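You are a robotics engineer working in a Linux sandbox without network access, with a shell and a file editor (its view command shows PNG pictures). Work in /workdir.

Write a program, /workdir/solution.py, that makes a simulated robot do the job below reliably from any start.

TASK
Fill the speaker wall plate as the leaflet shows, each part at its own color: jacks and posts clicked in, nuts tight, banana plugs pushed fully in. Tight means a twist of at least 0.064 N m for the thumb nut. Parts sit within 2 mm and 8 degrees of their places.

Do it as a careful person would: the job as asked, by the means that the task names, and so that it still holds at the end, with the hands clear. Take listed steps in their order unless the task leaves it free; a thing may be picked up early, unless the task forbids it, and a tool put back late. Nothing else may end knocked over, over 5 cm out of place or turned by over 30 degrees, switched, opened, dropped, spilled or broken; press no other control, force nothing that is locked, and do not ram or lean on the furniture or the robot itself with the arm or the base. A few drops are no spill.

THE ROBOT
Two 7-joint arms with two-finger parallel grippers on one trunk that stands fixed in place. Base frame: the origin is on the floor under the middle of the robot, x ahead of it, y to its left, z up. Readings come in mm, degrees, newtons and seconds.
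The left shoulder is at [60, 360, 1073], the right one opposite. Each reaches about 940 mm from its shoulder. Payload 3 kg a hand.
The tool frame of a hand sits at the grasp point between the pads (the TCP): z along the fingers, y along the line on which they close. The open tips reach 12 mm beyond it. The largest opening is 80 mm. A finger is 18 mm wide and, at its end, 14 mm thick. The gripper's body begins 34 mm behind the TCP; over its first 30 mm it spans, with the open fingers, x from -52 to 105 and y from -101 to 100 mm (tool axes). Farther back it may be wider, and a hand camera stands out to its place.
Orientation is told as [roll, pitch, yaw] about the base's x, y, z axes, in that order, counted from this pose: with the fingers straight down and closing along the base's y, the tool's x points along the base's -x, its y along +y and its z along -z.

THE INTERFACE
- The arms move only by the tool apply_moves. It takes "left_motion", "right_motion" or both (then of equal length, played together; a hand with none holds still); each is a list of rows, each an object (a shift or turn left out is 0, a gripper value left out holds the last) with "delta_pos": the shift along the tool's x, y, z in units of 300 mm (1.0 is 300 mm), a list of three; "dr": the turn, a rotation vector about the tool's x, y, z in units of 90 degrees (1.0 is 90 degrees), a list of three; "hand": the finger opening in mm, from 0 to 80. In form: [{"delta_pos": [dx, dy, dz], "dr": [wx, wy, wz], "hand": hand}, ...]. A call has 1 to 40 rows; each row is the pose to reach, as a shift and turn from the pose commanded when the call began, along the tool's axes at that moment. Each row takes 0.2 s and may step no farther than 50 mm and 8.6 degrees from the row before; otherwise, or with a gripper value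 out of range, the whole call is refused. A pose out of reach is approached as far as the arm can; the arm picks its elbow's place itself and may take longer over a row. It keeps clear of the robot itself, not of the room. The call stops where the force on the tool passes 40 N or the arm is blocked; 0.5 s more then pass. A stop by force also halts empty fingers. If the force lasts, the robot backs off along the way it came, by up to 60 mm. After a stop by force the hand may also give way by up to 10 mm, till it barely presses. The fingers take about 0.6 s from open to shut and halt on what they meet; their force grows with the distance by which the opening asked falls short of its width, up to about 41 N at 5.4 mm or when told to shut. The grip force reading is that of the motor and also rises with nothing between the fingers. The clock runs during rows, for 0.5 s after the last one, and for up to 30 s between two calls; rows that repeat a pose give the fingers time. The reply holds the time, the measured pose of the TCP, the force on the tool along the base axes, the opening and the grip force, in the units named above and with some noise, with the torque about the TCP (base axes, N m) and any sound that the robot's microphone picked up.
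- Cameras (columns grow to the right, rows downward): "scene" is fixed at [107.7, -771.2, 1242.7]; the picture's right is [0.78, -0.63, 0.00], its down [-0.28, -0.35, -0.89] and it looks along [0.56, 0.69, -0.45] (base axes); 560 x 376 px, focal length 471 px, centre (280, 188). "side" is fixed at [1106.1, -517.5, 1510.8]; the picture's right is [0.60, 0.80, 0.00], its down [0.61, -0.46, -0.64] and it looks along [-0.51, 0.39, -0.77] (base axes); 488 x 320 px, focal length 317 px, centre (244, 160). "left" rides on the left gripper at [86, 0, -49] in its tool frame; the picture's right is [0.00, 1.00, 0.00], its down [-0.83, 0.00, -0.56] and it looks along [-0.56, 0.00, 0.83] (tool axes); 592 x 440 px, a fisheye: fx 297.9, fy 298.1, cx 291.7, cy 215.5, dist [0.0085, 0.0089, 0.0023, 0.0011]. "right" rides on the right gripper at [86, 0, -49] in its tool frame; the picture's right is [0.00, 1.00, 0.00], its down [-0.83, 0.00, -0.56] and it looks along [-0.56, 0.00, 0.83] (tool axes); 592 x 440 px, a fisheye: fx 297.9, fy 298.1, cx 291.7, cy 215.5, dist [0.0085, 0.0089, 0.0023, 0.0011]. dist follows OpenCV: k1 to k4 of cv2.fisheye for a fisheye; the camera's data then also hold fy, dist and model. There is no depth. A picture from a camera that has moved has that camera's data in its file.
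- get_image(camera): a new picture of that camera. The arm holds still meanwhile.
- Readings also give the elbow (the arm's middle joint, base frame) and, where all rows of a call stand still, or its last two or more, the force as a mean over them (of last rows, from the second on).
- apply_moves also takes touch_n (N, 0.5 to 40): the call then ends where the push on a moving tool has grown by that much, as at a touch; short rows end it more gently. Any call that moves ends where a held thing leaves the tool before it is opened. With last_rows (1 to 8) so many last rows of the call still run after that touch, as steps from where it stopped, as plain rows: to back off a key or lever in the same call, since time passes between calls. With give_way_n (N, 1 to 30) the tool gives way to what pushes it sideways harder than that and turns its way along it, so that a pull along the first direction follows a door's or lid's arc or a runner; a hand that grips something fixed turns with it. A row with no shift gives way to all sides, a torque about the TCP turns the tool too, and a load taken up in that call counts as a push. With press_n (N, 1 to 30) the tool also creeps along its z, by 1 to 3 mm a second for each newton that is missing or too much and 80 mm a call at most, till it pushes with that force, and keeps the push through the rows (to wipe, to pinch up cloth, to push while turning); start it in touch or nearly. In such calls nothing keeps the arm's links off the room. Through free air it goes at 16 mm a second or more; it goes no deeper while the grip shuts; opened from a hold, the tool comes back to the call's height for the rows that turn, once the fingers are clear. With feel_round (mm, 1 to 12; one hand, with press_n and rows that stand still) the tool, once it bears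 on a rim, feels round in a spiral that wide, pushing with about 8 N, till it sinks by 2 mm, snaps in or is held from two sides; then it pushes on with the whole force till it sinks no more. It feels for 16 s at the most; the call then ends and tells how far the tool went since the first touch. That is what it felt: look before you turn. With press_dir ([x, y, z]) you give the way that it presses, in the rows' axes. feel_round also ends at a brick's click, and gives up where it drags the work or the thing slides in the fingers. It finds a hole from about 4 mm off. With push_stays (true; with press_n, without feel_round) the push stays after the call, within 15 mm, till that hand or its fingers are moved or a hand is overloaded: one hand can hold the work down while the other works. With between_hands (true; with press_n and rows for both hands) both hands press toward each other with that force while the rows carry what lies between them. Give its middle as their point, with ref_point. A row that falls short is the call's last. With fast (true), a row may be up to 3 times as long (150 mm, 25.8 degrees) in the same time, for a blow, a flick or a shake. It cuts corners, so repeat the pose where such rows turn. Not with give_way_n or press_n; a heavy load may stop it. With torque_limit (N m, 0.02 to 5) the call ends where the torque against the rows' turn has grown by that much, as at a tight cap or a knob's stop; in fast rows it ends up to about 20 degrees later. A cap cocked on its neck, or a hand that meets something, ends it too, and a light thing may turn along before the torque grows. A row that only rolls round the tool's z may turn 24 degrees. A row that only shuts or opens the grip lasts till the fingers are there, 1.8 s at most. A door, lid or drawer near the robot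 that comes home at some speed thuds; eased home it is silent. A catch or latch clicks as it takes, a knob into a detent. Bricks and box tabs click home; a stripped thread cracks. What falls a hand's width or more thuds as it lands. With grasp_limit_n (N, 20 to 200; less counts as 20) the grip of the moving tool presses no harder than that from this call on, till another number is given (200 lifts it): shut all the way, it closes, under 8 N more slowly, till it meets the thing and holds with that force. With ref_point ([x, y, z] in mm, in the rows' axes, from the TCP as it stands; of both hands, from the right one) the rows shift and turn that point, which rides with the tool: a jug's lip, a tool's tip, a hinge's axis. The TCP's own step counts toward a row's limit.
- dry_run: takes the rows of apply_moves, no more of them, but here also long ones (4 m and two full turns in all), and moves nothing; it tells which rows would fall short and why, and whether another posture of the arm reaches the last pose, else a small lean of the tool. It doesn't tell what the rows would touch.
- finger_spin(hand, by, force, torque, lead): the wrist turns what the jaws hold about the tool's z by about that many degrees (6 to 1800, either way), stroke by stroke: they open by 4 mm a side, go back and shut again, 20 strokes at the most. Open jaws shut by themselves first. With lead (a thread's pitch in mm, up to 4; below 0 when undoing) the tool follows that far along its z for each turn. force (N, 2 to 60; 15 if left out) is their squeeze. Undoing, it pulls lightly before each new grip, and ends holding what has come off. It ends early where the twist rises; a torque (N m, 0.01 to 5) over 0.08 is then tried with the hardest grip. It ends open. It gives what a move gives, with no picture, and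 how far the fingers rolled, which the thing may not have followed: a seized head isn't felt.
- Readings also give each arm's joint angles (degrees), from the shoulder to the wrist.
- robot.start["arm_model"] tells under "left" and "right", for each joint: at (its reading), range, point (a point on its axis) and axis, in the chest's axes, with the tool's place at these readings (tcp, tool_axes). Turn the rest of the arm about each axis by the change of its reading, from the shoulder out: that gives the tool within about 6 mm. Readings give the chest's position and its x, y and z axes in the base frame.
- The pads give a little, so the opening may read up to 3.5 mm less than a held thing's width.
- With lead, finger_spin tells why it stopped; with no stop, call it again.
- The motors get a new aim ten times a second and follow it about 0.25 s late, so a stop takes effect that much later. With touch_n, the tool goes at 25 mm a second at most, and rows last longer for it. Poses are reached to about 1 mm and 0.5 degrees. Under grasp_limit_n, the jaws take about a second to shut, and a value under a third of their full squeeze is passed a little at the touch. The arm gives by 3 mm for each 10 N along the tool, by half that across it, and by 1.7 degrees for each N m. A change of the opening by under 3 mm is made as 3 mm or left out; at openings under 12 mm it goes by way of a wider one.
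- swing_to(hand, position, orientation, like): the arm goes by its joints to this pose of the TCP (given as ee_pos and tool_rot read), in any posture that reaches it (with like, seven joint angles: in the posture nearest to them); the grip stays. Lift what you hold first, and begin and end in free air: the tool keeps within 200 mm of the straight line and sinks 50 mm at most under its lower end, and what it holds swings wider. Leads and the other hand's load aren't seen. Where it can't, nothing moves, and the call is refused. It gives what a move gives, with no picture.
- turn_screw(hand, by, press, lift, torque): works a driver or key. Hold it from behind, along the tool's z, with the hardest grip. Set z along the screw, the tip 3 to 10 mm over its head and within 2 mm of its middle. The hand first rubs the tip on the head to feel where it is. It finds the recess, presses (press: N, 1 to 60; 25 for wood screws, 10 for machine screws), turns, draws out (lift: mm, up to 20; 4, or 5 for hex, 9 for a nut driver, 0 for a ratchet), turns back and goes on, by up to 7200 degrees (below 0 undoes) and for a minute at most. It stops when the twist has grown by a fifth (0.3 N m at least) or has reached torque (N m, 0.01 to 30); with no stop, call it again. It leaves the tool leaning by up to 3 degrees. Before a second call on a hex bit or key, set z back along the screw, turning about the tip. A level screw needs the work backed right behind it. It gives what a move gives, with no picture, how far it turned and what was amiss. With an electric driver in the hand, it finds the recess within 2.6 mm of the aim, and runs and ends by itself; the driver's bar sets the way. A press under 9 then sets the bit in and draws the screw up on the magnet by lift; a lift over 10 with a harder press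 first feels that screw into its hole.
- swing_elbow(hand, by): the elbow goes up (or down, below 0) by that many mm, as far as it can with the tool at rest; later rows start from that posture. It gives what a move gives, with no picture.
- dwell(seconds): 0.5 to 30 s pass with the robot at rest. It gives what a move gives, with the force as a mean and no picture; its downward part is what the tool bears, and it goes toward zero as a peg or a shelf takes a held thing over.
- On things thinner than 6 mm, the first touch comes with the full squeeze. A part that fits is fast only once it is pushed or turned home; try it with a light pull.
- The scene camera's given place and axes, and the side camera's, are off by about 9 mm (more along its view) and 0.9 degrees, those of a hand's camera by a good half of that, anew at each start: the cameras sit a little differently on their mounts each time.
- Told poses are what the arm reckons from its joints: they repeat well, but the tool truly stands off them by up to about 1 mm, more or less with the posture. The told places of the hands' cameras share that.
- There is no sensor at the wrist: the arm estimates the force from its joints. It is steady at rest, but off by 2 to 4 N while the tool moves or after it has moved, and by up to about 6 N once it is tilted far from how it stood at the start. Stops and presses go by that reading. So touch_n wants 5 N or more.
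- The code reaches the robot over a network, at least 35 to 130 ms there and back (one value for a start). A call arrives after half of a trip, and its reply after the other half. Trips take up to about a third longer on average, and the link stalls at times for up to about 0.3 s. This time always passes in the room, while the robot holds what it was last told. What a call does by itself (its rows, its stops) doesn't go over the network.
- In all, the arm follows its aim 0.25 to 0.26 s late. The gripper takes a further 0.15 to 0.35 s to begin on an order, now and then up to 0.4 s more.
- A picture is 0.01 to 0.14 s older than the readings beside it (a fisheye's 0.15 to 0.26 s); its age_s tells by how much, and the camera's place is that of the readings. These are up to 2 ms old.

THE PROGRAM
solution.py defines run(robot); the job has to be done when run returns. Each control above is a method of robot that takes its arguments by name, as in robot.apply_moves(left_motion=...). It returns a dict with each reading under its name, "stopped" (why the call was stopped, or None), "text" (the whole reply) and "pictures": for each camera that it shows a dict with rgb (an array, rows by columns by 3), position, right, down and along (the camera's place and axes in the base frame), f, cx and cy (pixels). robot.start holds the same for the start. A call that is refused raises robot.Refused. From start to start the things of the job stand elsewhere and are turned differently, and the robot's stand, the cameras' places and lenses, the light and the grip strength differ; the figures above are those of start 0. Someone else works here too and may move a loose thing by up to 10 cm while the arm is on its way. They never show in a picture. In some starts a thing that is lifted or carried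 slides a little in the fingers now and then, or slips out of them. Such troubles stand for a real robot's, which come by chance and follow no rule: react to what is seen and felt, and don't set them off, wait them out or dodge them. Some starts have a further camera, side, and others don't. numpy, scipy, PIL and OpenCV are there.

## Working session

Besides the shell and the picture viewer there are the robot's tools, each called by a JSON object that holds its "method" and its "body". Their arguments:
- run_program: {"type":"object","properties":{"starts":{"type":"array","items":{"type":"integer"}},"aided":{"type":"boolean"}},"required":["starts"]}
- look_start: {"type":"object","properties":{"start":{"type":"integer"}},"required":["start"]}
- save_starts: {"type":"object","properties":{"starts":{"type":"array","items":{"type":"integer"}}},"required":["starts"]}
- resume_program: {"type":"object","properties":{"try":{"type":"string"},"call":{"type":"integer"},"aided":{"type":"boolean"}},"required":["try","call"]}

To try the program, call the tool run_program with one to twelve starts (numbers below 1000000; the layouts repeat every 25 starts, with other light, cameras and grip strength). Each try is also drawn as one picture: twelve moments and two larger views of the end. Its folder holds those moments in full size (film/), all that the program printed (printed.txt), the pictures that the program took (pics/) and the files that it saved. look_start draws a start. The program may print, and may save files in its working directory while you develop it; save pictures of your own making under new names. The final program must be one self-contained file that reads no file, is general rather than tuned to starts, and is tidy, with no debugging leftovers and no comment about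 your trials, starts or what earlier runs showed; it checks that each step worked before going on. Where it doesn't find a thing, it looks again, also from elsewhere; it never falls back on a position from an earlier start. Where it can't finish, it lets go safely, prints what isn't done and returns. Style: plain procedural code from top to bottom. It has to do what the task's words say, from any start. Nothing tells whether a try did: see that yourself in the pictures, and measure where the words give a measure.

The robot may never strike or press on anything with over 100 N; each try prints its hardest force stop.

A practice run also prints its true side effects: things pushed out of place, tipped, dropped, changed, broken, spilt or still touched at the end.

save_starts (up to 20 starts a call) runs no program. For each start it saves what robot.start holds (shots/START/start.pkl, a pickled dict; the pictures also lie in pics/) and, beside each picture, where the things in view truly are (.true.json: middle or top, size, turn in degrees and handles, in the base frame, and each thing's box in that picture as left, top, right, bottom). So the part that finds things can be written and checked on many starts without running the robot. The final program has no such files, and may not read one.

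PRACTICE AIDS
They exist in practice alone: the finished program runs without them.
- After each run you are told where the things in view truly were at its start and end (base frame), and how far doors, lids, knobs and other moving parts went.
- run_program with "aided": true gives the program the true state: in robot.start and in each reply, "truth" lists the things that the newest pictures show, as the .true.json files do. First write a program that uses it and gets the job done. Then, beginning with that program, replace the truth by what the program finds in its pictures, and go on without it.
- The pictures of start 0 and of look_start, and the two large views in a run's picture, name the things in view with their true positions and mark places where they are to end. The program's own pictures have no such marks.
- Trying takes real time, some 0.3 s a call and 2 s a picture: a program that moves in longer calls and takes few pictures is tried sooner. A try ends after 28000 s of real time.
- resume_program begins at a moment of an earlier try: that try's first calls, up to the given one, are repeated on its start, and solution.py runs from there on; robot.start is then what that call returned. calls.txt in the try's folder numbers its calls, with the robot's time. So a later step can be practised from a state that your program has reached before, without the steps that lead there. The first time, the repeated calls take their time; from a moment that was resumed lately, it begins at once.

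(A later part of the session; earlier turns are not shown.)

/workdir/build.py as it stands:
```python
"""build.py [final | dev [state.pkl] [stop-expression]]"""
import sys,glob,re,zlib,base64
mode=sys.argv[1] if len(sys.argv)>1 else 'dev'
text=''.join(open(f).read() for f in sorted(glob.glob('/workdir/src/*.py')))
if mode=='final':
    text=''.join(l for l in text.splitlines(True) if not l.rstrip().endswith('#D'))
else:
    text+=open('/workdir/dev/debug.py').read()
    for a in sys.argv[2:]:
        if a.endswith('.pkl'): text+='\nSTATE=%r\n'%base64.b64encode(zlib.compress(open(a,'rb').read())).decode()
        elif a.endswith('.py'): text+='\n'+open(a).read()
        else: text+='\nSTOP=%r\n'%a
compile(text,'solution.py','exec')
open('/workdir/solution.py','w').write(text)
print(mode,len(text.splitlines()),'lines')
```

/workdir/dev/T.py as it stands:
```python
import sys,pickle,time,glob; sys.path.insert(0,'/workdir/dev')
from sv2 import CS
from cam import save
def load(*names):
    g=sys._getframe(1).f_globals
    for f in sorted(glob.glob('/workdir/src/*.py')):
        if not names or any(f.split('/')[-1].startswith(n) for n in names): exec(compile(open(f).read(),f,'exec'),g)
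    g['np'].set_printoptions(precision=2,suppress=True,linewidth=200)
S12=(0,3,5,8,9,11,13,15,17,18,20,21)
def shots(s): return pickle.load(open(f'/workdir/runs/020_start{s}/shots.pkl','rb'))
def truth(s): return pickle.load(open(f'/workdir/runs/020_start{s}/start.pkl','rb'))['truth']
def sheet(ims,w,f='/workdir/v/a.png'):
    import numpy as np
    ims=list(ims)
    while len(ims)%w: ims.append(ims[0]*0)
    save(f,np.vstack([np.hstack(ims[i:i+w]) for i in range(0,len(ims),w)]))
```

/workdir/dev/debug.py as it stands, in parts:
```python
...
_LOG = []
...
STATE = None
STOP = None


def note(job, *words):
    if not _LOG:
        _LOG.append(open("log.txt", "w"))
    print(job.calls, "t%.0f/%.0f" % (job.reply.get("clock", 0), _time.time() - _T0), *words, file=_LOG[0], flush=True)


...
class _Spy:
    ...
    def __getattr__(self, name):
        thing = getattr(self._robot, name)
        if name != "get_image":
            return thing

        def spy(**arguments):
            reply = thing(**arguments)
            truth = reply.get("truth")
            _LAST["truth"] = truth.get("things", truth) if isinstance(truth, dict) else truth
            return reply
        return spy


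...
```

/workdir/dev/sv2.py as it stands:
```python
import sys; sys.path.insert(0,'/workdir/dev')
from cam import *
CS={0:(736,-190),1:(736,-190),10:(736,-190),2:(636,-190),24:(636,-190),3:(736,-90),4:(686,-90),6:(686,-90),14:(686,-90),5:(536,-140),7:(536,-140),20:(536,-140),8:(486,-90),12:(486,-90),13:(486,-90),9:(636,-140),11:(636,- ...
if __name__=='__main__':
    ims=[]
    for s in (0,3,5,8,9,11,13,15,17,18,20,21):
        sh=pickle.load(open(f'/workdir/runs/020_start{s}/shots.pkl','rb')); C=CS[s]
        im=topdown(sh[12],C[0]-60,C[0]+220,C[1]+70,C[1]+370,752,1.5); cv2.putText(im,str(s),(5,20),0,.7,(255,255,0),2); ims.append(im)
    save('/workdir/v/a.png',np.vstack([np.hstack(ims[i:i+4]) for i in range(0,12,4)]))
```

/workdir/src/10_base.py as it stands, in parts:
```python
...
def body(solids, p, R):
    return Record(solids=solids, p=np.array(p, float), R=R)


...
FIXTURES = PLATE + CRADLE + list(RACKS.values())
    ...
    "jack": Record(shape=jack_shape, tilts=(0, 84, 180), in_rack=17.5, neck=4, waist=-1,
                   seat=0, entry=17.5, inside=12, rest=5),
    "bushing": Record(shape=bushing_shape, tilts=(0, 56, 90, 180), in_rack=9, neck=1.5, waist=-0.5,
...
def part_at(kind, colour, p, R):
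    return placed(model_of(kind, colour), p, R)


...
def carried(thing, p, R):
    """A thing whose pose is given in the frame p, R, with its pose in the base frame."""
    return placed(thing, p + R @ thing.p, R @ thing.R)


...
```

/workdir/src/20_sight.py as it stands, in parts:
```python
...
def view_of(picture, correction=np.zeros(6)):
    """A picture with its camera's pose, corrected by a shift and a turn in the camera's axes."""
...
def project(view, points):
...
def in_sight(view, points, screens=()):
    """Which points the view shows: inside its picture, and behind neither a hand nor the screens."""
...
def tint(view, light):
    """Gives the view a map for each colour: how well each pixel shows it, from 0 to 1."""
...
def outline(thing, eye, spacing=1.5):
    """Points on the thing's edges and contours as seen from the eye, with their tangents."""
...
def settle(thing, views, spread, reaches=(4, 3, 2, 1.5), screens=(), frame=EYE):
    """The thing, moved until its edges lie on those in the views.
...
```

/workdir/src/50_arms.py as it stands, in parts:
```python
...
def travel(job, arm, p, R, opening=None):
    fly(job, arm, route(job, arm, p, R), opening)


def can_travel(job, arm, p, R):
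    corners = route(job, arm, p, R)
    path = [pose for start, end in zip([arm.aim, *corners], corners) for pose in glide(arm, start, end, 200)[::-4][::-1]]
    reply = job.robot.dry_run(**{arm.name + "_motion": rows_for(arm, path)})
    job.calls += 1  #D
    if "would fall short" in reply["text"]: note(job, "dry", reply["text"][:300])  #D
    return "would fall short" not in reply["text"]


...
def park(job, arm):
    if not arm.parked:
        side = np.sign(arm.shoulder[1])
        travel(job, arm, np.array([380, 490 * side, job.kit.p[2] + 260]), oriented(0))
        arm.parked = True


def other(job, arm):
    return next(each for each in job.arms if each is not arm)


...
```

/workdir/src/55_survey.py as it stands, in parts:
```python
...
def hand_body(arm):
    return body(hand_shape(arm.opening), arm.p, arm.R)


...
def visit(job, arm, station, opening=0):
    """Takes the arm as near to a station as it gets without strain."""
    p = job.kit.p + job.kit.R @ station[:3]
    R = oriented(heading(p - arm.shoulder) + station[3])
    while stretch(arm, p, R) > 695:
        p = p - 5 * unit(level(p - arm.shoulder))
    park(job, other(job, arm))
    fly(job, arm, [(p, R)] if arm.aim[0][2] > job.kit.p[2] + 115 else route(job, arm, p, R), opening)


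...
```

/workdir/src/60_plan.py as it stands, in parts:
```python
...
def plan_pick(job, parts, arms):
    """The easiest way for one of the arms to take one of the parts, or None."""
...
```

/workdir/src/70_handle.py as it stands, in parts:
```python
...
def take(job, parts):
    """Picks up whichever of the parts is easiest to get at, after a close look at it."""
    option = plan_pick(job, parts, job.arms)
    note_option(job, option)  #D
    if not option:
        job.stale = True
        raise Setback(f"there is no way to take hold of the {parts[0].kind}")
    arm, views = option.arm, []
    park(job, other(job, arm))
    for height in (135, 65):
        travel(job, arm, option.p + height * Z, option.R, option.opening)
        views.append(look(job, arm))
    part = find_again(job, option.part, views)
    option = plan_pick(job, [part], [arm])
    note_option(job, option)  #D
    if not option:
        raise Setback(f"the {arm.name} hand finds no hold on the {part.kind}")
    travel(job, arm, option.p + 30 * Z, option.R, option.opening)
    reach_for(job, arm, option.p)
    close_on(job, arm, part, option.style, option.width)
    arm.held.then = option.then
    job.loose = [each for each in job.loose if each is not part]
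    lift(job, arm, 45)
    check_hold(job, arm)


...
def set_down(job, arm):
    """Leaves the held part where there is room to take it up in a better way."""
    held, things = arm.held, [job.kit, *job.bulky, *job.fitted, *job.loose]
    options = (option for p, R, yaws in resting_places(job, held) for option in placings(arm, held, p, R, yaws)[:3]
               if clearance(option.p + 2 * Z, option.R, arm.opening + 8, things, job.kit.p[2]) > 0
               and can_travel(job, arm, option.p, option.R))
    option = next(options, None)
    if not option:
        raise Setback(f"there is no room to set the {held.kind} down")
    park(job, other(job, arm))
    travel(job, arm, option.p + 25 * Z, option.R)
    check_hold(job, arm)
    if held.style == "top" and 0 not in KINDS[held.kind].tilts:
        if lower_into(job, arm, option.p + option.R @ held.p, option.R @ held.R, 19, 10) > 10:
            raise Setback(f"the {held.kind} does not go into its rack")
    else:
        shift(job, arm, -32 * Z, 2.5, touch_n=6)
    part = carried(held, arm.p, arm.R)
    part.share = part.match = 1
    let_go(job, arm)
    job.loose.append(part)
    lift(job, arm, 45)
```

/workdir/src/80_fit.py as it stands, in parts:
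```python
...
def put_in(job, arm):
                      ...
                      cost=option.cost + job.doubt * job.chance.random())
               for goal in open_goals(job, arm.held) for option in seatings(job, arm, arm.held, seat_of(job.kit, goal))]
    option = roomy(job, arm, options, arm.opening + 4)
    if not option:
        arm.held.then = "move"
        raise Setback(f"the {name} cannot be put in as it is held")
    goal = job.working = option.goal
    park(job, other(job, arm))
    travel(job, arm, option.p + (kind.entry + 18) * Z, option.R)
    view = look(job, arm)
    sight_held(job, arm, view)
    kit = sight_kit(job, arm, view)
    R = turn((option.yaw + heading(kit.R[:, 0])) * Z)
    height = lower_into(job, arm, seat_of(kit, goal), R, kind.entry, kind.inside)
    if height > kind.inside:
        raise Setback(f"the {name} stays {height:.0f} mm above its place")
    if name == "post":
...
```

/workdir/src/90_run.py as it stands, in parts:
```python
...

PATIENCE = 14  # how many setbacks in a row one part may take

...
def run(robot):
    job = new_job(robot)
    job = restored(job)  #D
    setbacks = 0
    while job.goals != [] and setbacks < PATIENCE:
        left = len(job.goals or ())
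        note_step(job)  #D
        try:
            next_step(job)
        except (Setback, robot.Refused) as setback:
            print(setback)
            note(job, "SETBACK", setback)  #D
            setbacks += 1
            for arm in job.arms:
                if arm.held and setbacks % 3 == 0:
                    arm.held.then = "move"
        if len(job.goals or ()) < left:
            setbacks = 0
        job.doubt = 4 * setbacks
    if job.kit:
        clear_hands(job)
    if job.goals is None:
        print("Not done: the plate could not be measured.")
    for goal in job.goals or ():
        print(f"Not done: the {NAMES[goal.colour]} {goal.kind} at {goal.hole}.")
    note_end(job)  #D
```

```bash
cd /workdir; cat runs/033_start8/printed.txt; grep -v "  mv" runs/033_start8/log.txt | cut -c1-200; echo; ls runs/033_start22 | wc -l;  grep -v "  mv" runs/033_start22/log.txt | cut -c1-200 | sed -n 30,70p; du -sh runs/033*
```

```text
stopped for debugging
0 t0/0 STEP goals 0 held [None, None]
0 t0/2 plate 0.879931 [495. -93. 740.] 0
3 t6/9 sight 0.837175 0.966183574879227 [478.54 -86.42 747.2 ]
5 t10/14 sight 0.8116852 0.9685582995762007 [480.56 -95.14 747.11]
7 t15/22 sight 0.8752015 0.963886260097039 [486.08 -81.83 746.94]
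12 t27/37 sight 0.8145205 0.970873786407767 [479.32 -86.24 747.41]
15 t35/48 sight 0.906859 0.966183574879227 [489.48 -96.67 740.6 ]
17 t39/54 sight 0.87648153 0.9592326139088729 [492.8  -89.74 740.61]
19 t44/62 sight 0.88779813 0.9655611025998483 [481.31 -97.11 740.61]
21 t48/68 sight 0.8676077 0.9780487804878049 [489.35 -96.51 740.54]
21 t48/69 calibrated left [485.61 -90.22 740.6 ] -0.16397861566954897 [ 0.68 -4.19 -3.72  0.45  0.17  0.41] [ 0.99  1.    1.   -0.19 -0.01  0.2 ]
21 t48/69 calibrated right [485.61 -90.22 740.6 ] -0.16397861566954897 [-5.13 -3.22  6.84 -0.76 -0.31 -0.34] [ 0.98  1.    1.02 -0.2  -0.    0.2 ]
21 t48/69 colours (6, 7, 5) [3, 2, 3, 2]
52 t84/159 survey purple jack [138.9 301.9   9.7] tilt 82 head 81 share 0.87 match 0.52 
52 t84/159 survey green jack [100.2 208.8   9.7] tilt 84 head 1 share 0.85 match 0.54 
52 t84/159 survey white bushing [-157.6   -6.     6. ] tilt 0 head -0 share 0.87 match 0.57 
52 t84/159 survey white bushing [-198.2   51.6    5.7] tilt 0 head 0 share 0.87 match 0.53 
52 t84/159 survey red post [-75.5 138.8   7.6] tilt 90 head 18 share 0.84 match 0.60 
52 t84/159 survey red post [ 13.7 313.7   8.6] tilt 90 head 84 share 0.90 match 0.75 
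52 t84/159 survey black post [ 12.3 218.2   8.7] tilt 90 head 77 share 0.81 match 0.53 
52 t84/159 survey white bushing [132.  133.2   6.2] tilt 0 head -0 share 0.81 match 0.64 
52 t84/159 survey white bushing [195.4 277.    6.2] tilt 0 head 0 share 0.75 match 0.69 
52 t84/159 survey blue jack [ 81.2 103.2  17.8] tilt 0 head 16 share 0.63 match 0.47 
52 t84/159 survey red nut [-162.1  -58.4   -0.5] tilt 0 head -0 share 0.75 match 0.46 
52 t84/159 survey black post [-42.6 349.4   8.4] tilt 90 head -170 share 0.73 match 0.65 
52 t84/159 survey black nut [-169.2 -222.4   -0.4] tilt 0 head -0 share 0.73 match 0.52 
52 t84/159 survey red plug [  25.3 -318.6   20. ] tilt 0 head -0 share 0.74 match 0.57 
52 t84/159 survey red nut [ -34.1 -280.2   -0.6] tilt 0 head -0 share 0.72 match 0.37 
52 t84/159 survey black nut [ -43.9 -351.6   -0.4] tilt 1 head 0 share 0.66 match 0.42 
52 t84/159 survey red plug [  25.2 -226.4   20.1] tilt 1 head -0 share 0.63 match 0.58 
52 t84/159 survey black plug [  24.7 -180.5   19.7] tilt 1 head -0 share 0.64 match 0.61 
52 t84/159 survey black plug [  25.1 -272.8   19.6] tilt 0 head -0 share 0.55 match 0.53 
52 t84/159 STEP goals 19 held [None, None]
53 t84/187 option right blue jack top fit [567.  13. 775.] lean 0 twist -20 open 30/18 cost 0.7 room 69
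57 t118/195 again blue jack [ 82.4 103.3  17.7] tilt 0 head 15 share 0.61 match 0.44 
58 t118/196 option right blue jack top fit [568.  13. 775.] lean 0 twist -22 open 30/18 cost 0.7 room 71
63 t127/207 STEP goals 19 held [None, ('jack', 'fit')]
66 t130/215 held jack match 0.62 shift [-0.33  0.08  1.45] turn [-0.03 -2.13 -0.01] tilt 2 
66 t130/215 marks 0.99 [-0.28  0.52 -0.95] [0.01 0.01 0.01]
68 t133/221 lowered 15.6 [1.25 0.12 0.  ]
70 t138/231 felt 5.8 [1.54 0.28 0.  ]
72 t140/236 STEP goals 19 held [None, None]
75 t142/239 marks 0.99 [-0.42  0.32 -0.19] [0.01 0.   0.05]
80 t148/248 top of jack 7.2
82 t153/257 clicked at 0.6
83 t154/258 STEP goals 18 held [None, None]
84 t154/263 option left purple jack foot hand over [624. 201. 755.] lean 0 twist 97 open 31/15 cost 13.7 room 33
89 t166/277 again purple jack [138.7 301.2  10. ] tilt 81 head 83 share 0.85 match 0.52 
90 t166/279 option left purple jack foot hand over [624. 200. 755.] lean 0 twist 99 open 30/15 cost 12.1 room 35
95 t174/287 STEP goals 18 held [('jack', 'hand over'), None]
99 t186/308 held jack match 0.44 shift [-2.05 -0.77  1.69] turn [-0.05  1.6   0.03] tilt 42 
106 t200/328 STEP goals 18 held [None, ('jack', 'fit')]
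109 t203/337 held jack match 0.56 shift [-0.23  0.15 -0.35] turn [ 0.07 -2.85 -0.03] tilt 3 
109 t203/337 marks 0.97 [-0.53  0.43 -0.05] [ 0.02 -0.01  0.02]
114 t210/350 lowered 12.6 [1.09 0.03 0.  ]
116 t215/359 felt 6.6 [ 1.07 -0.11  0.  ]
118 t218/363 STEP goals 18 held [None, None]
121 t219/367 marks 0.99 [-0.43  0.36 -0.09] [ 0.01 -0.    0.03]
124 t224/372 top of jack 6.5
125 t227/378 clicked at -0.3
126 t228/380 STEP goals 17 held [None, None]
127 t228/383 option left green jack anyhow move [583. 118. 755.] lean 0 twist 26 open 30/18 cost 35.1 room 51
132 t238/398 again green jack [ 98.7 208.1  10. ] tilt 87 head 1 share 0.86 match 0.46 
133 t238/399 option left green jack anyhow move [581. 117. 755.] lean 0 twist 26 open 31/19 cost 35.9 room 52
137 t246/406 STEP goals 17 held [('jack', 'move'), None]
142 t257/422 STEP goals 17 held [None, None]
143 t257/424 option left green jack foot hand over [353.  -3. 755.] lean 0 twist -9 open 31/15 cost 11.5 room 214
147 t261/431 again green jack [-127.    77.8    9.9] tilt 83 head -58 share 0.87 match 0.52 
148 t261/432 option left green jack foot hand over [353.  -3. 755.] lean 0 twist -7 open 30/15 cost 10.9 room 215
153 t270/442 STEP goals 17 held [('jack', 'hand over'), None]
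156 t278/454 held jack match 0.40 shift [-0.29 -1.49  1.09] turn [-0.05  1.3   0.07] tilt 43 
163 t292/473 STEP goals 17 held [None, ('jack', 'fit')]
166 t295/479 held jack match 0.56 shift [-0.66 -0.21  0.07] turn [ 0.31 -3.19 -0.09] tilt 3 
166 t295/480 marks 0.97 [-0.62  0.09 -0.08] [ 0.02 -0.    0.01]
168 t299/484 lowered 13.8 [1.04 0.37 0.  ]
170 t303/491 felt 7.5 [0.74 0.42 0.  ]
172 t306/494 STEP goals 17 held [None, None]
175 t308/497 marks 0.98 [-0.39  0.15  0.13] [ 0.01 -0.01  0.03]
178 t312/501 top of jack 5.9
180 t317/508 clicked at -0.9
181 t318/510 STEP goals 16 held [None, None]
182 t318/516 option left white bushing top fit [618.  43. 761.] lean 0 twist 30 open 33/21 cost 0.5 room 22
187 t330/531 again white bushing [132.6 133.1   6.3] tilt 0 head 1 share 0.91 match 0.52 | true off [ 0.4  0.5 -0.8] tilt 0 yaw 115.0
188 t330/533 option left white bushing top fit [619.  42. 761.] lean 0 twist 30 open 33/21 cost 0.4 room 21
193 t340/547 STEP goals 16 held [('bushing', 'fit'), None]
196 t344/557 held bushing match 0.36 shift [-0.39 -0.41 -0.79] turn [-0.01 -2.28 -0.  ] tilt 2 | true off [ 0.4 -0.2 -1.6] tilt 0 yaw 76.0
196 t344/557 marks 1.00 [ 0.16 -0.1   0.88] [-0.01 -0.03 -0.05]
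201 t351/570 lowered 0.5 [-0.07 -0.13  0.  ]
203 t354/575 STEP goals 16 held [None, None]
206 t355/578 marks 0.92 [ 0.11 -0.33  0.99] [-0.03 -0.04  0.02]
209 t360/583 top of bushing -0.6
210 t361/585 STEP goals 15 held [None, None]

3307
52 t81/158 survey white bushing [-222.6  361.2   10.5] tilt 90 head 95 share 0.64 match 0.27 
52 t81/158 survey black plug [  26.1 -272.6   20.4] tilt 1 head -0 share 0.44 match 0.64 
52 t81/158 survey black post [-11.1 227.9  21.8] tilt 1 head -0 share 0.49 match 0.50 
52 t81/158 survey black plug [  26.1 -181.4   20. ] tilt 1 head -0 share 0.30 match 0.57 
52 t81/158 STEP goals 19 held [None, None]
53 t81/183 option right blue jack anyhow move [798. -75. 761.] lean 8 twist -33 open 31/18 cost 38.7 room 51
57 t113/190 again blue jack [118.8 115.4   9.9] tilt 82 head -8 share 0.86 match 0.42 
58 t113/192 option right blue jack anyhow move [797. -74. 756.] lean 8 twist -30 open 31/18 cost 36.6 room 50
62 t120/200 STEP goals 19 held [None, ('jack', 'move')]
67 t130/216 STEP goals 19 held [None, None]
68 t130/224 dry left hand would fall short: row 3, 4, 5 (row 3: the arm would meet the other arm; short by 145.0 mm and 4.0 degrees; no clear posture reaches the last pose from here)
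69 t130/226 dry left hand would fall short: row 3, 4, 5 (row 3: the arm would meet the other arm; short by 147.0 mm and 5.0 degrees; no clear posture reaches the last pose from here)
70 t130/227 dry left hand would fall short: row 4, 5, 6 (row 4: the arm would meet the other arm; short by 151.0 mm and 6.0 degrees; no clear posture reaches the last pose from here)
71 t130/229 dry left hand would fall short: row 4, 5, 6 (row 4: the arm would meet the other arm; short by 152.0 mm and 7.0 degrees; no clear posture reaches the last pose from here; it does with the 
72 t130/229 option right blue jack anyhow move [ 526. -138.  755.] lean 0 twist -5 open 31/18 cost 33.3 room 246
76 t136/236 again blue jack [-149.7   54.5   10. ] tilt 81 head 16 share 0.85 match 0.52 
77 t136/238 option right blue jack anyhow move [ 528. -137.  755.] lean 0 twist -10 open 30/18 cost 32.2 room 248
81 t143/248 STEP goals 19 held [None, ('jack', 'move')]
86 t150/259 STEP goals 19 held [None, None]
87 t150/265 dry left hand would fall short: row 3, 4, 5 (row 3: the arm would meet the other arm; short by 152.0 mm and 4.0 degrees; no clear posture reaches the last pose from here)
88 t150/266 dry left hand would fall short: row 3, 4, 5 (row 3: the arm would meet the other arm; short by 153.0 mm and 5.0 degrees; no clear posture reaches the last pose from here)
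89 t150/266 dry left hand would fall short: row 4, 5, 6 (row 4: the arm would meet the other arm; short by 152.0 mm and 6.0 degrees; no clear posture reaches the last pose from here)
90 t150/268 dry left hand would fall short: row 4, 5, 6 (row 4: the arm would meet the other arm; short by 152.0 mm and 7.0 degrees; no clear posture reaches the last pose from here; it does with the 
91 t150/268 option right blue jack anyhow move [ 526. -138.  755.] lean 0 twist -6 open 30/18 cost 32.1 room 246
95 t156/274 again blue jack [-151.7   53.     9.9] tilt 81 head 16 share 0.87 match 0.59 
96 t156/275 option right blue jack anyhow move [ 526. -139.  755.] lean 0 twist -9 open 31/18 cost 32.7 room 248
100 t162/283 STEP goals 19 held [None, ('jack', 'move')]
105 t169/291 STEP goals 19 held [None, None]
106 t169/296 dry left hand would fall short: row 3, 4, 5 (row 3: the arm would meet the other arm; short by 153.0 mm and 5.0 degrees; no clear posture reaches the last pose from here)
107 t169/297 dry left hand would fall short: row 3, 4, 5 (row 3: the arm would meet the other arm; short by 153.0 mm and 5.0 degrees; no clear posture reaches the last pose from here)
108 t169/298 dry left hand would fall short: row 4, 5, 6 (row 4: the arm would meet the other arm; short by 152.0 mm and 6.0 degrees; no clear posture reaches the last pose from here)
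109 t169/300 dry left hand would fall short: row 4, 5, 6 (row 4: the arm would meet the other arm; short by 152.0 mm and 7.0 degrees; no clear posture reaches the last pose from here; it does with the
110 t169/300 option right blue jack anyhow move [ 526. -138.  755.] lean 0 twist -5 open 31/18 cost 32.6 room 247
114 t174/305 again blue jack [-153.4   55.5    9.9] tilt 81 head 26 share 0.84 match 0.57 
115 t174/307 option right blue jack anyhow move [ 525. -138.  755.] lean 0 twist 0 open 30/18 cost 32.3 room 246
119 t182/315 STEP goals 19 held [None, ('jack', 'move')]
124 t189/325 STEP goals 19 held [None, None]
125 t189/332 dry left hand would fall short: row 3, 4, 5 (row 3: the arm would meet the other arm; short by 152.0 mm and 5.0 degrees; no clear posture reaches the last pose from here)
126 t189/333 dry left hand would fall short: row 3, 4, 5 (row 3: the arm would meet the other arm; short by 153.0 mm and 5.0 degrees; no clear posture reaches the last pose from here)
127 t189/334 dry left hand would fall short: row 4, 5, 6 (row 4: the arm would meet the other arm; short by 152.0 mm and 6.0 degrees; no clear posture reaches the last pose from here)
128 t189/335 dry left hand would fall short: row 4, 5, 6 (row 4: the arm would meet the other arm; short by 150.0 mm and 7.0 degrees; no clear posture reaches the last pose from here; it does with the
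2.3G	runs/033_start22
60M	runs/033_start8
```

```bash
cd /workdir; grep -c . runs/033_start22/log.txt; grep SETBACK runs/033_start22/log.txt | head; grep -c "heard" runs/033_start22/log.txt;  grep "heard" runs/033_start22/log.txt | head -5; grep -v "  mv" runs/033_start22/log.txt | cut -c1-200 | sed -n 1,30p; tail -2 runs/033_start22/log.txt | cut -c1-200
cd runs/033_start22; ls | grep -E '^[sv][0-9]+\.pkl' | awk '{n=substr($0,2)+0; if(n>120) print}' | xargs rm; rm -rf pics; du -sh .; cd ../033_start8; wc -l calls.txt; head -3 calls.txt; sed -n 50,58p calls.txt | cut -c1-150; tail -2 calls.txt | cut -c1-150
```

```text
15543
0
0 t0/0 STEP goals 0 held [None, None]
0 t0/2 plate 0.8143898 [ 666. -207.  716.] 0
3 t7/10 sight 0.8806881 0.9614534418453975 [ 689.13 -188.18  733.89]
5 t10/14 sight 0.8591037 0.9630470166106294 [ 684.47 -186.78  733.84]
7 t15/22 sight 0.8642535 0.9622333309353166 [ 689.34 -192.75  733.29]
12 t25/36 sight 0.89033836 0.9779951100244498 [ 688.83 -188.1   733.46]
15 t33/47 sight 0.9055039 0.9617713759111027 [ 685.35 -185.03  742.09]
17 t37/53 sight 0.89504594 0.966183574879227 [ 683.73 -188.84  742.25]
19 t42/62 sight 0.86671627 0.9646461602051809 [ 690.1  -186.53  743.72]
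21 t46/68 sight 0.6299039 0.9713419156932926 [ 685.33 -186.28  742.81]
21 t46/69 calibrated left [ 686.1  -190.08  740.7 ] -0.3222471952460322 [ 2.87  0.66  3.56 -0.22 -1.33  0.24] [ 0.99  1.    1.01 -0.2  -0.02  0.22]
21 t46/69 calibrated right [ 686.1  -190.08  740.7 ] -0.3222471952460322 [ 0.2   1.43 -7.74  0.07 -0.41  0.05] [ 0.99  1.    1.01 -0.21 -0.02  0.23]
21 t46/70 colours (6, 7, 5) [3, 2, 3, 2]
52 t81/158 survey blue jack [119.7 114.5   9.8] tilt 81 head -10 share 0.89 match 0.45 
52 t81/158 survey green jack [150.1 287.3  10.1] tilt 86 head 133 share 0.79 match 0.43 
52 t81/158 survey purple jack [206.4 258.6  10.1] tilt 85 head 130 share 0.74 match 0.37 
52 t81/158 survey white bushing [-122.8  195.     5.8] tilt 0 head 0 share 0.89 match 0.56 
52 t81/158 survey red post [ 29.2 170.    8.8] tilt 90 head 56 share 0.87 match 0.57 
52 t81/158 survey white bushing [-118.8  122.9    6. ] tilt 0 head -0 share 0.89 match 0.56 
52 t81/158 survey white bushing [129.3 231.6   6.2] tilt 0 head -0 share 0.83 match 0.49 
52 t81/158 survey white bushing [-177.8  231.5    5.7] tilt 0 head -0 share 0.87 match 0.51 
52 t81/158 survey red nut [-126.3 -186.5   -0.3] tilt 0 head 0 share 0.75 match 0.59 
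52 t81/158 survey red nut [-169.3  -50.    -0.3] tilt 0 head 0 share 0.71 match 0.49 
52 t81/158 survey red post [-11.7 273.6  22. ] tilt 0 head -0 share 0.82 match 0.48 
52 t81/158 survey red plug [  25.9 -318.8   20.7] tilt 1 head -0 share 0.64 match 0.67 
52 t81/158 survey red plug [  26.  -227.3   20. ] tilt 1 head -0 share 0.59 match 0.65 
52 t81/158 survey black nut [ -90.  -341.6   -0. ] tilt 1 head -0 share 0.55 match 0.44 
52 t81/158 survey black post [-11.7 319.4  22.1] tilt 1 head -0 share 0.69 match 0.56 
52 t81/158 survey black nut [-173.4 -129.8   -0.3] tilt 0 head -0 share 0.46 match 0.50 
52 t81/158 survey white bushing [-222.6  361.2   10.5] tilt 90 head 95 share 0.64 match 0.27 
15531 t16324/27994 STEP goals 19 held [None, ('jack', 'move')]
15533 t16326/27996   mv r 2 [ 526.4 -138.9  782.2] e [ 0.2 -0.5  0.4] 0.4 F [-0.1, -0.1, 5.2] o 20.6  
34M	.
210 calls.txt
1 4.4 s apply_moves
2 6.3 s apply_moves
3 6.4 s get_image
50 81.7 s get_image
51 84.4 s apply_moves
52 84.6 s get_image
53 114.7 s dry_run
54 117.0 s apply_moves
55 117.1 s get_image
56 118.4 s apply_moves
57 118.6 s get_image
58 119.6 s dry_run
209 359.9 s apply_moves
210 361.1 s apply_moves
```

```bash
cd /workdir; sed -n '/^53 t84/,/^127 /p' runs/033_start8/log.txt | cut -c1-210 | sed -e "s/the force on the tool changed[^']*//; s/the commanded pose[^']*//"
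```

```text
53 t84/187 option right blue jack top fit [567.  13. 775.] lean 0 twist -20 open 30/18 cost 0.7 room 69
54 t117/189   mv r 8 [566.9  12.5 909.5] e [-0.2 -0.3 -0.2] 0.2 F [0.4, 0.9, 0.4] o 30.0  
56 t118/193   mv r 3 [567.2  12.6 838.9] e [ 0.1 -0.2 -0.8] 0.2 F [-0.8, -0.5, 1.6] o 30.0  
57 t118/195 again blue jack [ 82.4 103.3  17.7] tilt 0 head 15 share 0.61 match 0.44 
58 t118/196 option right blue jack top fit [568.  13. 775.] lean 0 twist -22 open 30/18 cost 0.7 room 71
59 t121/197   mv r 2 [567.7  12.9 804.8] e [-0.5  0.   0.2] 0.0 F [0.6, -0.6, 1.3] o 30.0  
60 t123/200   mv r 8 [568.3  13.  774.5] e [ 0.1  0.1 -0.1] 0.0 F [0.1, 0.1, 1.2] o 30.0 {'touch_n': 8} 
61 t124/202   mv r 1 [568.4  12.8 774.6] e [ 0.2 -0.1  0. ] 0.0 F [0.2, 0.3, 1.3] o 18.1 {'grasp_limit_n': 20} 
62 t126/204   mv r 1 [568.4  12.8 774.6] e [ 0.2 -0.1  0. ] 0.0 F [0.4, 0.4, 1.4] o 17.8 {'grasp_limit_n': 200} 
63 t127/207   mv r 4 [568.9  13.1 819.5] e [ 0.7  0.2 -0.1] 0.0 F [0.6, 0.3, 0.8] o 17.8  
63 t127/207 STEP goals 19 held [None, ('jack', 'fit')]
65 t130/213   mv r 11 [517.9 -90.1 842.8] e [-0.9  0.2  0.9] 0.2 F [-0.9, -0.3, 1.4] o 17.8  
66 t130/215 held jack match 0.62 shift [-0.33  0.08  1.45] turn [-0.03 -2.13 -0.01] tilt 2 
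66 t130/215 marks 0.99 [-0.28  0.52 -0.95] [0.01 0.01 0.01]
67 t131/218   mv r 2 [519.  -89.9 823.7] e [ 0.2 -0.   0.3] 0.2 F [-0.3, 0.0, 0.7] o 17.8  
68 t133/221   mv r 19 [520.  -89.7 817.5] e [ 1.1  0.2 21.7] 0.3 F [2.9, -0.6, -0.9] o 17.8 {'touch_n': 6} ["stopped in row 7 (right hand): 
68 t133/221 lowered 15.6 [1.25 0.12 0.  ]
69 t137/228   mv r 3 [520.5 -89.7 807.7] e [ 0.5  0.  -9.8] 0.7 F [0.3, 0.6, 2.5] o 17.8 {'press_n': 6, 'feel_round': 3} ['the right tool went since the first touch: [0.5, -0.3, -6.8]', 'stopped in row 3 (right
70 t138/231   mv r 8 [520.5 -89.7 807.7] e [ 0.   0.  11.8] 0.8 F [-0.8, 0.2, 3.1] o 17.8 {'touch_n': 6} ["stopped in row 3 (right hand): 
70 t138/231 felt 5.8 [1.54 0.28 0.  ]
71 t139/234   mv r 1 [520.5 -89.7 807.7] e [0. 0. 0.] 0.8 F [-1.0, 0.4, 2.6] o 25.9 {'grasp_limit_n': 200} 
72 t140/236   mv r 3 [521.1 -90.2 835.8] e [ 0.6 -0.5  0.1] 0.8 F [-0.4, 1.5, 1.0] o 25.9  
72 t140/236 STEP goals 19 held [None, None]
74 t142/237   mv r 2 [518.6 -90.6 837.6] e [-0.  -0.3  0.5] 0.5 F [0.1, 2.2, 0.5] o 0.0  
75 t142/239 marks 0.99 [-0.42  0.32 -0.19] [0.01 0.   0.05]
76 t143/241   mv r 2 [518.3 -90.5 821.5] e [ 0.1 -0.5 -0.5] 0.3 F [-0.8, -0.1, 0.8] o 0.0  
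77 t144/242   mv r 2 [518.4 -90.6 821.5] e [ 0.2 -0.6  0. ] 0.3 F [-0.9, -0.2, 0.9] o 0.0  
78 t145/243   mv r 2 [518.2 -89.5 821.4] e [0.  0.5 0.4] 0.5 F [-0.7, -0.1, 0.1] o 0.0  
79 t146/245   mv r 2 [518.2 -89.5 820.4] e [ 0.   0.5 -0.1] 0.3 F [-0.4, 0.5, 0.7] o 0.0  
80 t148/248   mv r 14 [518.1 -89.9 812.7] e [-0.1 -0.2 12.3] 0.1 F [-0.1, 0.2, 1.8] o 0.0 {'touch_n': 5} ["stopped in row 7 (right hand): 
80 t148/248 top of jack 7.2
81 t152/254   mv r 14 [517.6 -90.  805.9] e [ 2.6  1.7 12.7] 0.6 F [-2.1, -1.6, 28.0] o 0.0 {'touch_n': 28} ['heard: snap']
82 t153/257   mv r 3 [517.4 -90.1 806.1] e [-0.2 -0.1  0.2] 0.2 F [-0.1, 1.1, 0.9] o 0.0  
82 t153/257 clicked at 0.6
83 t154/258   mv r 3 [517.6 -89.5 826. ] e [0.  0.5 0.1] 0.2 F [0.2, 0.4, -0.9] o 0.0  
83 t154/258 STEP goals 18 held [None, None]
84 t154/263 option left purple jack foot hand over [624. 201. 755.] lean 0 twist 97 open 31/15 cost 13.7 room 33
85 t160/268   mv r 17 [ 379.8 -490.2 1000.6] e [-0.2 -0.2  0. ] 0.4 F [-0.7, 0.6, 2.6] o 0.0  
86 t164/272   mv l 16 [623.  200.7 889.7] e [-0.7 -0.  -0.4] 0.1 F [2.3, -0.8, -0.1] o 31.0  
88 t166/275   mv l 3 [624.  200.7 820.5] e [ 0.3 -0.   0.4] 0.2 F [1.4, 0.5, 1.7] o 31.0  
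89 t166/277 again purple jack [138.7 301.2  10. ] tilt 81 head 83 share 0.85 match 0.52 
90 t166/279 option left purple jack foot hand over [624. 200. 755.] lean 0 twist 99 open 30/15 cost 12.1 room 35
91 t168/280   mv l 2 [623.8 200.1 785. ] e [-0.1  0.2 -0.1] 0.4 F [2.1, 0.9, 1.3] o 31.0  
92 t170/282   mv l 8 [623.7 199.7 754.8] e [-0.2 -0.2 -0.3] 0.2 F [2.2, 0.0, 2.6] o 31.0 {'touch_n': 8} 
93 t172/284   mv l 1 [623.8 199.7 755.1] e [-0.1 -0.2  0. ] 0.1 F [2.3, 0.4, 2.2] o 15.9 {'grasp_limit_n': 20} 
94 t173/285   mv l 1 [623.9 199.7 755.1] e [ 0.  -0.2  0. ] 0.1 F [2.4, 0.3, 2.3] o 15.9 {'grasp_limit_n': 200} 
95 t174/287   mv l 4 [623.7 199.7 800.1] e [-0.2 -0.2  0. ] 0.1 F [1.3, -0.1, -0.8] o 15.9  
95 t174/287 STEP goals 18 held [('jack', 'hand over'), None]
96 t180/298   mv l 28 [438.6  36.7 921.6] e [ 0.4 -0.3  1. ] 0.5 F [1.7, -0.4, 0.3] o 15.9  
97 t183/302   mv l 9 [400.2  -0.6 859.7] e [ 0.2 -0.6  0.1] 0.4 F [-1.2, -0.4, 1.4] o 15.9  
98 t186/306   mv r 13 [399.6 -58.2 917.5] e [-0.6  0.1  0.1] 0.2 F [-0.9, 0.9, 1.5] o 32.0  
99 t186/308 held jack match 0.44 shift [-2.05 -0.77  1.69] turn [-0.05  1.6   0.03] tilt 42 
100 t187/310   mv r 2 [398.4 -39.2 890.3] e [-1.1  0.  -0.7] 0.1 F [-1.1, 1.0, 0.5] o 32.0  
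101 t190/313   mv r 7 [398.7 -26.1 876.3] e [-0.7 -0.4  0.1] 0.1 F [-0.4, -0.7, 2.4] o 32.0 {'touch_n': 8} 
102 t191/315   mv r 1 [398.7 -26.1 876. ] e [-0.7 -0.4 -0.2] 0.2 F [-0.4, -0.5, 4.3] o 18.1 {'grasp_limit_n': 20} 
103 t192/317   mv r 1 [398.8 -26.2 876.3] e [-0.6 -0.5  0.1] 0.2 F [-0.3, -0.7, 3.5] o 17.8 {'grasp_limit_n': 200} 
104 t194/319   mv l 1 [400.1  -0.7 860. ] e [ 0.  -0.4  0.3] 0.1 F [-0.3, -1.9, -0.3] o 23.9 {'grasp_limit_n': 200} 
105 t195/321   mv l 4 [400.5  35.2 902.1] e [ 0.3 -0.4  0.8] 0.2 F [0.9, -2.0, -0.3] o 23.9  
106 t200/328   mv l 22 [ 379.3  489.8 1000.5] e [-0.7 -0.2 -0.1] 0.2 F [1.9, -0.7, 0.6] o 23.9  
106 t200/328 STEP goals 18 held [None, ('jack', 'fit')]
108 t203/334   mv r 12 [485.  -90.4 843. ] e [-0.1 -0.2  0. ] 0.3 F [-0.9, 2.2, 0.5] o 17.8  
109 t203/337 held jack match 0.56 shift [-0.23  0.15 -0.35] turn [ 0.07 -2.85 -0.03] tilt 3 
109 t203/337 marks 0.97 [-0.53  0.43 -0.05] [ 0.02 -0.01  0.02]
110 t205/339   mv r 2 [484.4 -90.  823.5] e [-0.7 -0.  -0.1] 0.3 F [-0.4, 0.7, 1.7] o 17.8  
111 t206/341   mv r 2 [484.5 -89.9 823.5] e [-0.6  0.1  0.4] 0.3 F [-0.9, 0.5, 1.7] o 17.8  
112 t207/343   mv r 2 [485.6 -90.4 822.5] e [ 0.5 -0.4 -0.1] 0.3 F [-1.4, 0.7, 1.4] o 17.8  
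113 t208/345   mv r 2 [485.5 -90.5 822.3] e [ 0.4 -0.5  0.2] 0.3 F [-1.3, 0.5, 1.4] o 17.8  
114 t210/350   mv r 18 [486.2 -89.9 814.7] e [ 0.9  0.3 18.7] 0.1 F [-1.7, 0.0, 3.7] o 17.8 {'touch_n': 6} ["stopped in row 8 (right hand): 
114 t210/350 lowered 12.6 [1.09 0.03 0.  ]
115 t213/356   mv r 3 [486.2 -90.1 808.7] e [ 0.  -0.2 -6. ] 0.3 F [-1.1, 0.3, 2.7] o 17.8 {'press_n': 6, 'feel_round': 3} ['the right tool went since the first touch: [0.1, -0.1, -5.5]', 'stopped in row 3 (rig
116 t215/359   mv r 9 [486.3 -90.1 808.7] e [ 0.1  0.  12.6] 0.4 F [-1.6, 0.0, 3.0] o 17.8 {'touch_n': 6} ["stopped in row 3 (right hand): 
116 t215/359 felt 6.6 [ 1.07 -0.11  0.  ]
117 t216/362   mv r 1 [486.2 -90.1 808.7] e [-0.1  0.   0. ] 0.4 F [-1.5, 0.1, 2.2] o 25.9 {'grasp_limit_n': 200} 
118 t218/363   mv r 3 [486.1 -89.9 837. ] e [-0.2  0.2  0.3] 0.4 F [-1.3, 0.5, 0.3] o 25.9  
118 t218/363 STEP goals 18 held [None, None]
120 t219/365   mv r 2 [485.6 -89.8 845.2] e [-0.   0.4  0.1] 0.4 F [-1.8, 1.1, 0.3] o 0.0  
121 t219/367 marks 0.99 [-0.43  0.36 -0.09] [ 0.01 -0.    0.03]
122 t220/368   mv r 2 [485.5 -90.2 829.7] e [ 0.3 -0.3 -0.3] 0.2 F [-1.3, 0.6, 2.1] o 0.0  
123 t221/370   mv r 2 [485.5 -90.1 829.8] e [ 0.3 -0.2  0.3] 0.2 F [-1.2, 0.5, 2.0] o 0.0  
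124 t224/372   mv r 14 [485.3 -89.2 820. ] e [-0.   0.8 10.3] 0.5 F [-2.0, 0.8, 2.2] o 0.0 {'touch_n': 5} ["stopped in row 9 (right hand): 
124 t224/372 top of jack 6.5
125 t227/378   mv r 14 [483.5 -90.2 813.2] e [ 1.2  0.9 12.7] 1.0 F [-2.8, -1.7, 5.0] o 0.0 {'touch_n': 28} ['heard: snap', "stopped in row 14 (right hand): 
125 t227/378 clicked at -0.3
126 t228/380   mv r 3 [483.7 -89.2 832.5] e [ 0.2  1.  -0.7] 0.8 F [-0.5, 0.0, -0.5] o 0.0  
126 t228/380 STEP goals 17 held [None, None]
127 t228/383 option left green jack anyhow move [583. 118. 755.] lean 0 twist 26 open 30/18 cost 35.1 room 51
```

```bash
cd /workdir/dev; cat > V.py <<'E'
from T import *
load()
def note(*a): pass
def unflat(d): 
    p=part_at(d['kind'],d['colour'],d['p'],d['R']); vars(p).update({k:v for k,v in d.items()}); return p
def getview(f):
    d=pickle.load(open(f,'rb')); v=tint(view_of(d['picture'],d['correction']),d['light'])
    arms=[Record(**a) for a in d['arms']]
    for a in arms: a.held=unflat(a.held) if a.held else None
    v.arm=next(a for a in arms if a.name==d['arm']); v.arms=arms; v.arm.light=d['light']
    v.screens=[hand_body(a) for a in arms if a is v.arm or not a.parked]; v.d=d
    v.fitted=[unflat(p) for p in d['fitted']]; v.loose=[unflat(p) for p in d['loose']]
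    v.kit=body(FIXTURES,*d['kit']) if d['kit'] else None
    return v
def show(v,things,c=None,half=60,k=4,found=True,cols=((255,255,0),(0,255,255),(255,0,255))):
    c=project(v,things[0].p if c is None else c); o=np.round(c-half).astype(int)
    im=cv2.warpAffine(v.rgb,np.array([[k,0,-k*o[0]+(k-1)/2],[0,k,-k*o[1]+(k-1)/2]],float),(2*half*k,2*half*k),flags=cv2.INTER_CUBIC)
    for t,col in zip(things,cols):
        loc,_=outline(t,v.eye,0.8); P=loc@t.R.T+t.p; s=in_sight(v,P,[t])
        for u in (project(v,P[s])-o)*k+(k-1)/2: cv2.circle(im,tuple(int(round(x)) for x in u),1,col,-1)
    return im
E
cat > u1.py <<'E'
from V import *
ims=[]
for n in (66,99,109,156,166,196):
    v=getview(f'/workdir/runs/033_start8/v{n:04d}.pkl'); h=next(a for a in v.arms if a.held)
    part=carried(h.held,h.p,h.R)
    seen=settle(part,[v],(1,.4,.6,.2,2,.2),(6,4,3,2,1.5),frame=h.R)
    ims.append(show(v,[seen],half=56,k=4))
sheet(ims,3)
E
python3 u1.py; cat > u2.py <<'E'
from V import *
import __main__,cProfile,pstats
job=pickle.load(open('/workdir/runs/033_start8/s0052.pkl','rb'))
can_travel=lambda *a:True
cProfile.run("plan_pick(job,[p for p in job.loose if p.kind=='jack'],job.arms)",'/tmp/p'); pstats.Stats('/tmp/p').sort_stats('cumtime').print_stats(14)
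E
python3 u2.py | cut -c1-150 | tail -22
```

```text
Traceback (most recent call last):
  File "/workdir/dev/u2.py", line 5, in <module>
    cProfile.run("plan_pick(job,[p for p in job.loose if p.kind=='jack'],job.arms)",'/tmp/p'); pstats.Stats('/tmp/p').sort_stats('cumtime').print_stats(14)
    ~~~~~~~~~~~~^^^^^^^^^^^^^^^^^^^^^^^^^^^^^^^^^^^^^^^^^^^^^^^^^^^^^^^^^^^^^^^^^^^^^^^^^^^^^
  File "<string>", line 1, in <module>
  File "/workdir/src/60_plan.py", line 158, in plan_pick
    elif can_travel(job, option.arm, option.p, option.R):
         ~~~~~~~~~~^^^^^^^^^^^^^^^^^^^^^^^^^^^^^^^^^^^^^
  File "/workdir/src/50_arms.py", line 134, in can_travel
    reply = job.robot.dry_run(**{arm.name + "_motion": rows_for(arm, path)})
            ^^^^^^^^^^^^^^^^^
AttributeError: 'NoneType' object has no attribute 'dry_run'
```

View /workdir/v/a.png

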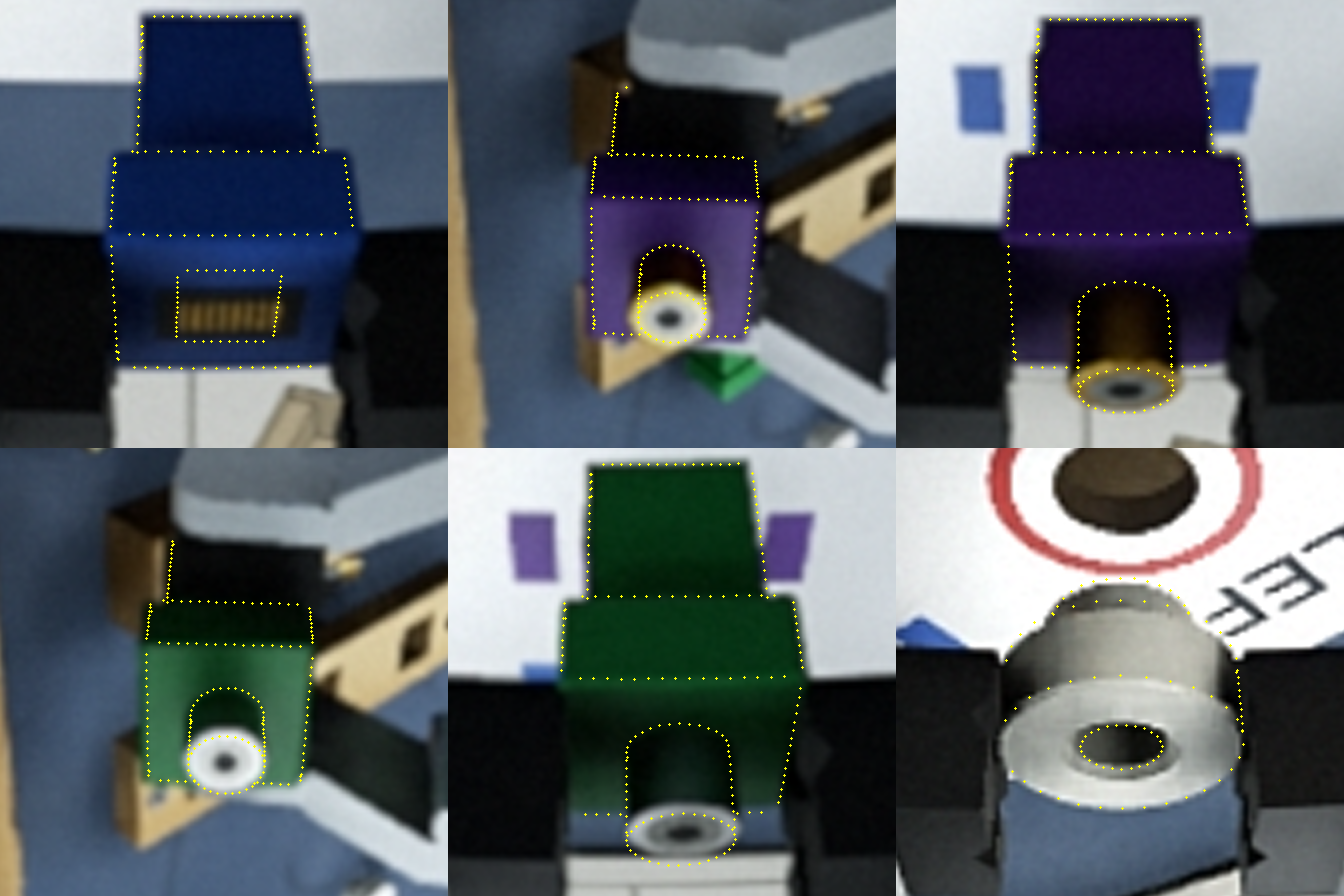

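```bash
cd /workdir; cat > dev/ed.py <<'E'
import glob
def sub(m,a,b,all=False):
    f=glob.glob(f'/workdir/src/{m}*.py')[0] if m.isdigit() else m
    s=open(f).read(); assert a in s,(f,a); assert all or s.count(a)==1,(f,a,s.count(a)); open(f,'w').write(s.replace(a,b))
E
cd dev; python3 - <<'E'
from ed import sub
sub('50','''def can_travel(job, arm, p, R):
''','''def can_travel(job, arm, p, R):
    """Whether the arm gets to the pose, once the other one is out of its way."""
    park(job, other(job, arm))
''')
sub('70',"    park(job, other(job, arm))\n    for height","    for height")
sub('70',"    park(job, other(job, arm))\n    travel(job, arm, option.p + 25","    travel(job, arm, option.p + 25")
sub('80',"    park(job, other(job, arm))\n    travel(job, arm, option.p + (kind","    travel(job, arm, option.p + (kind")
sub('80',"            park(job, other(job, arm))\n","")
sub('10',"entry=17.5, inside=12, rest=5)","entry=17.5, inside=11, rest=6.3)")
sub('90',"PATIENCE = 14  # how many setbacks in a row one part may take","PATIENCE = 36  # how many steps one part may take")
sub('90','''    setbacks = 0
    while job.goals != [] and setbacks < PATIENCE:
        left = len(job.goals or ())
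''','''    steps = setbacks = 0
    while job.goals != [] and steps < PATIENCE:
        steps, left = steps + 1, len(job.goals or ())
''')
sub('90','''            setbacks = 0
        job.doubt = 4 * setbacks
''','''            steps = setbacks = 0
        job.doubt = 3 * setbacks + max(0, steps - 7)
''')
sub('/workdir/dev/debug.py','''        if name != "get_image":
            return thing
''','''        if name in ("apply_moves", "get_image", "dry_run", "dwell") and _time.time() - _T0 > LIMIT:
            raise SystemExit("stopped by the real-time guard")
        if name != "get_image":
            return thing
''')
sub('/workdir/dev/debug.py',"STOP = None\n","STOP = None\nLIMIT = 3000\n")
sub('/workdir/build.py',"        else: text+=","        elif a.isdigit(): text+='\\nLIMIT=%s\\n'%a\n        else: text+=")
E
sed -i 's/^can_travel=.*/import V; V.can_travel=lambda *a:True/' u2.py; python3 u2.py | cut -c1-150 | tail -20
```

```text
   Ordered by: cumulative time
   List reduced from 146 to 14 due to restriction <14>

   ncalls  tottime  percall  cumtime  percall filename:lineno(function)
        1    0.000    0.000    3.517    3.517 {built-in method builtins.exec}
        1    0.014    0.014    3.517    3.517 <string>:1(<module>)
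        1    0.014    0.014    3.503    3.503 /workdir/src/60_plan.py:147(plan_pick)
    10273    0.117    0.000    3.477    0.000 /workdir/src/60_plan.py:109(options_for)
    14424    0.063    0.000    1.888    0.000 /workdir/src/50_arms.py:52(strain)
    14424    0.153    0.000    1.513    0.000 /workdir/src/50_arms.py:33(attitude)
    10270    0.212    0.000    0.836    0.000 /workdir/src/10_base.py:36(turn_of)
    25832    0.086    0.000    0.638    0.000 /workdir/src/10_base.py:59(angle_between)
    73462    0.175    0.000    0.566    0.000 /workdir/src/10_base.py:27(unit)
     7191    0.067    0.000    0.302    0.000 /workdir/src/60_plan.py:14(holds)
```

```bash
cd /workdir/runs; for d in 020_*; do echo $d $(head -1 $d/log.txt | awk '{print substr($NF,6,5)}') $(tail -1 $d/log.txt | cut -c6-10); done; df -h /workdir | tail -1; nproc; free -g | head -2
```

```text
020_start0 21061 21130
020_start11 21059 21123
020_start13 21061 21134
020_start15 21139 21194
020_start17 21103 21169
020_start18 21144 21205
020_start20 21139 21197
020_start21 21097 21163
020_start3 21137 21192
020_start5 21059 21124
020_start8 21099 21163
020_start9 21098 21170
/dev/vda        252G  2.5G   79G   3% /
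2
               total        used        free      shared  buff/cache   available
Mem:               3           0           3           0           0           3
```

```bash
cd /workdir; head -1 runs/020_start0/log.txt; stat -c %Y runs/020_start0/log.txt runs/020_start15/log.txt; python3 - <<'E'
import sys; sys.path.insert(0,'/workdir/dev')
from ed import sub
sub('/workdir/dev/debug.py',"_time.time() - _T0 > LIMIT:","(_time.time() - _T0 > LIMIT or _time.time() > UNTIL):")
sub('/workdir/dev/debug.py','''        _LOG.append(open("log.txt", "w"))
''','''        _LOG.append(open("log.txt", "w"))
        print("began", _T0, file=_LOG[0])
''')
sub('/workdir/build.py',"text+='\\nLIMIT=%s\\n'%a","text+='\\nLIMIT=%s\\nUNTIL=%d\\n'%(a,__import__('time').time()+int(a)+200)")
E
python3 build.py dev 'job.doubt>=20' 3000; tail -5 solution.py
```

```text
C [ 736. -190.  740.] 1798221061.4975638
1798221194
1798257521
dev 1858 lines

STOP='job.doubt>=20'

LIMIT=3000
UNTIL=1798260721
```

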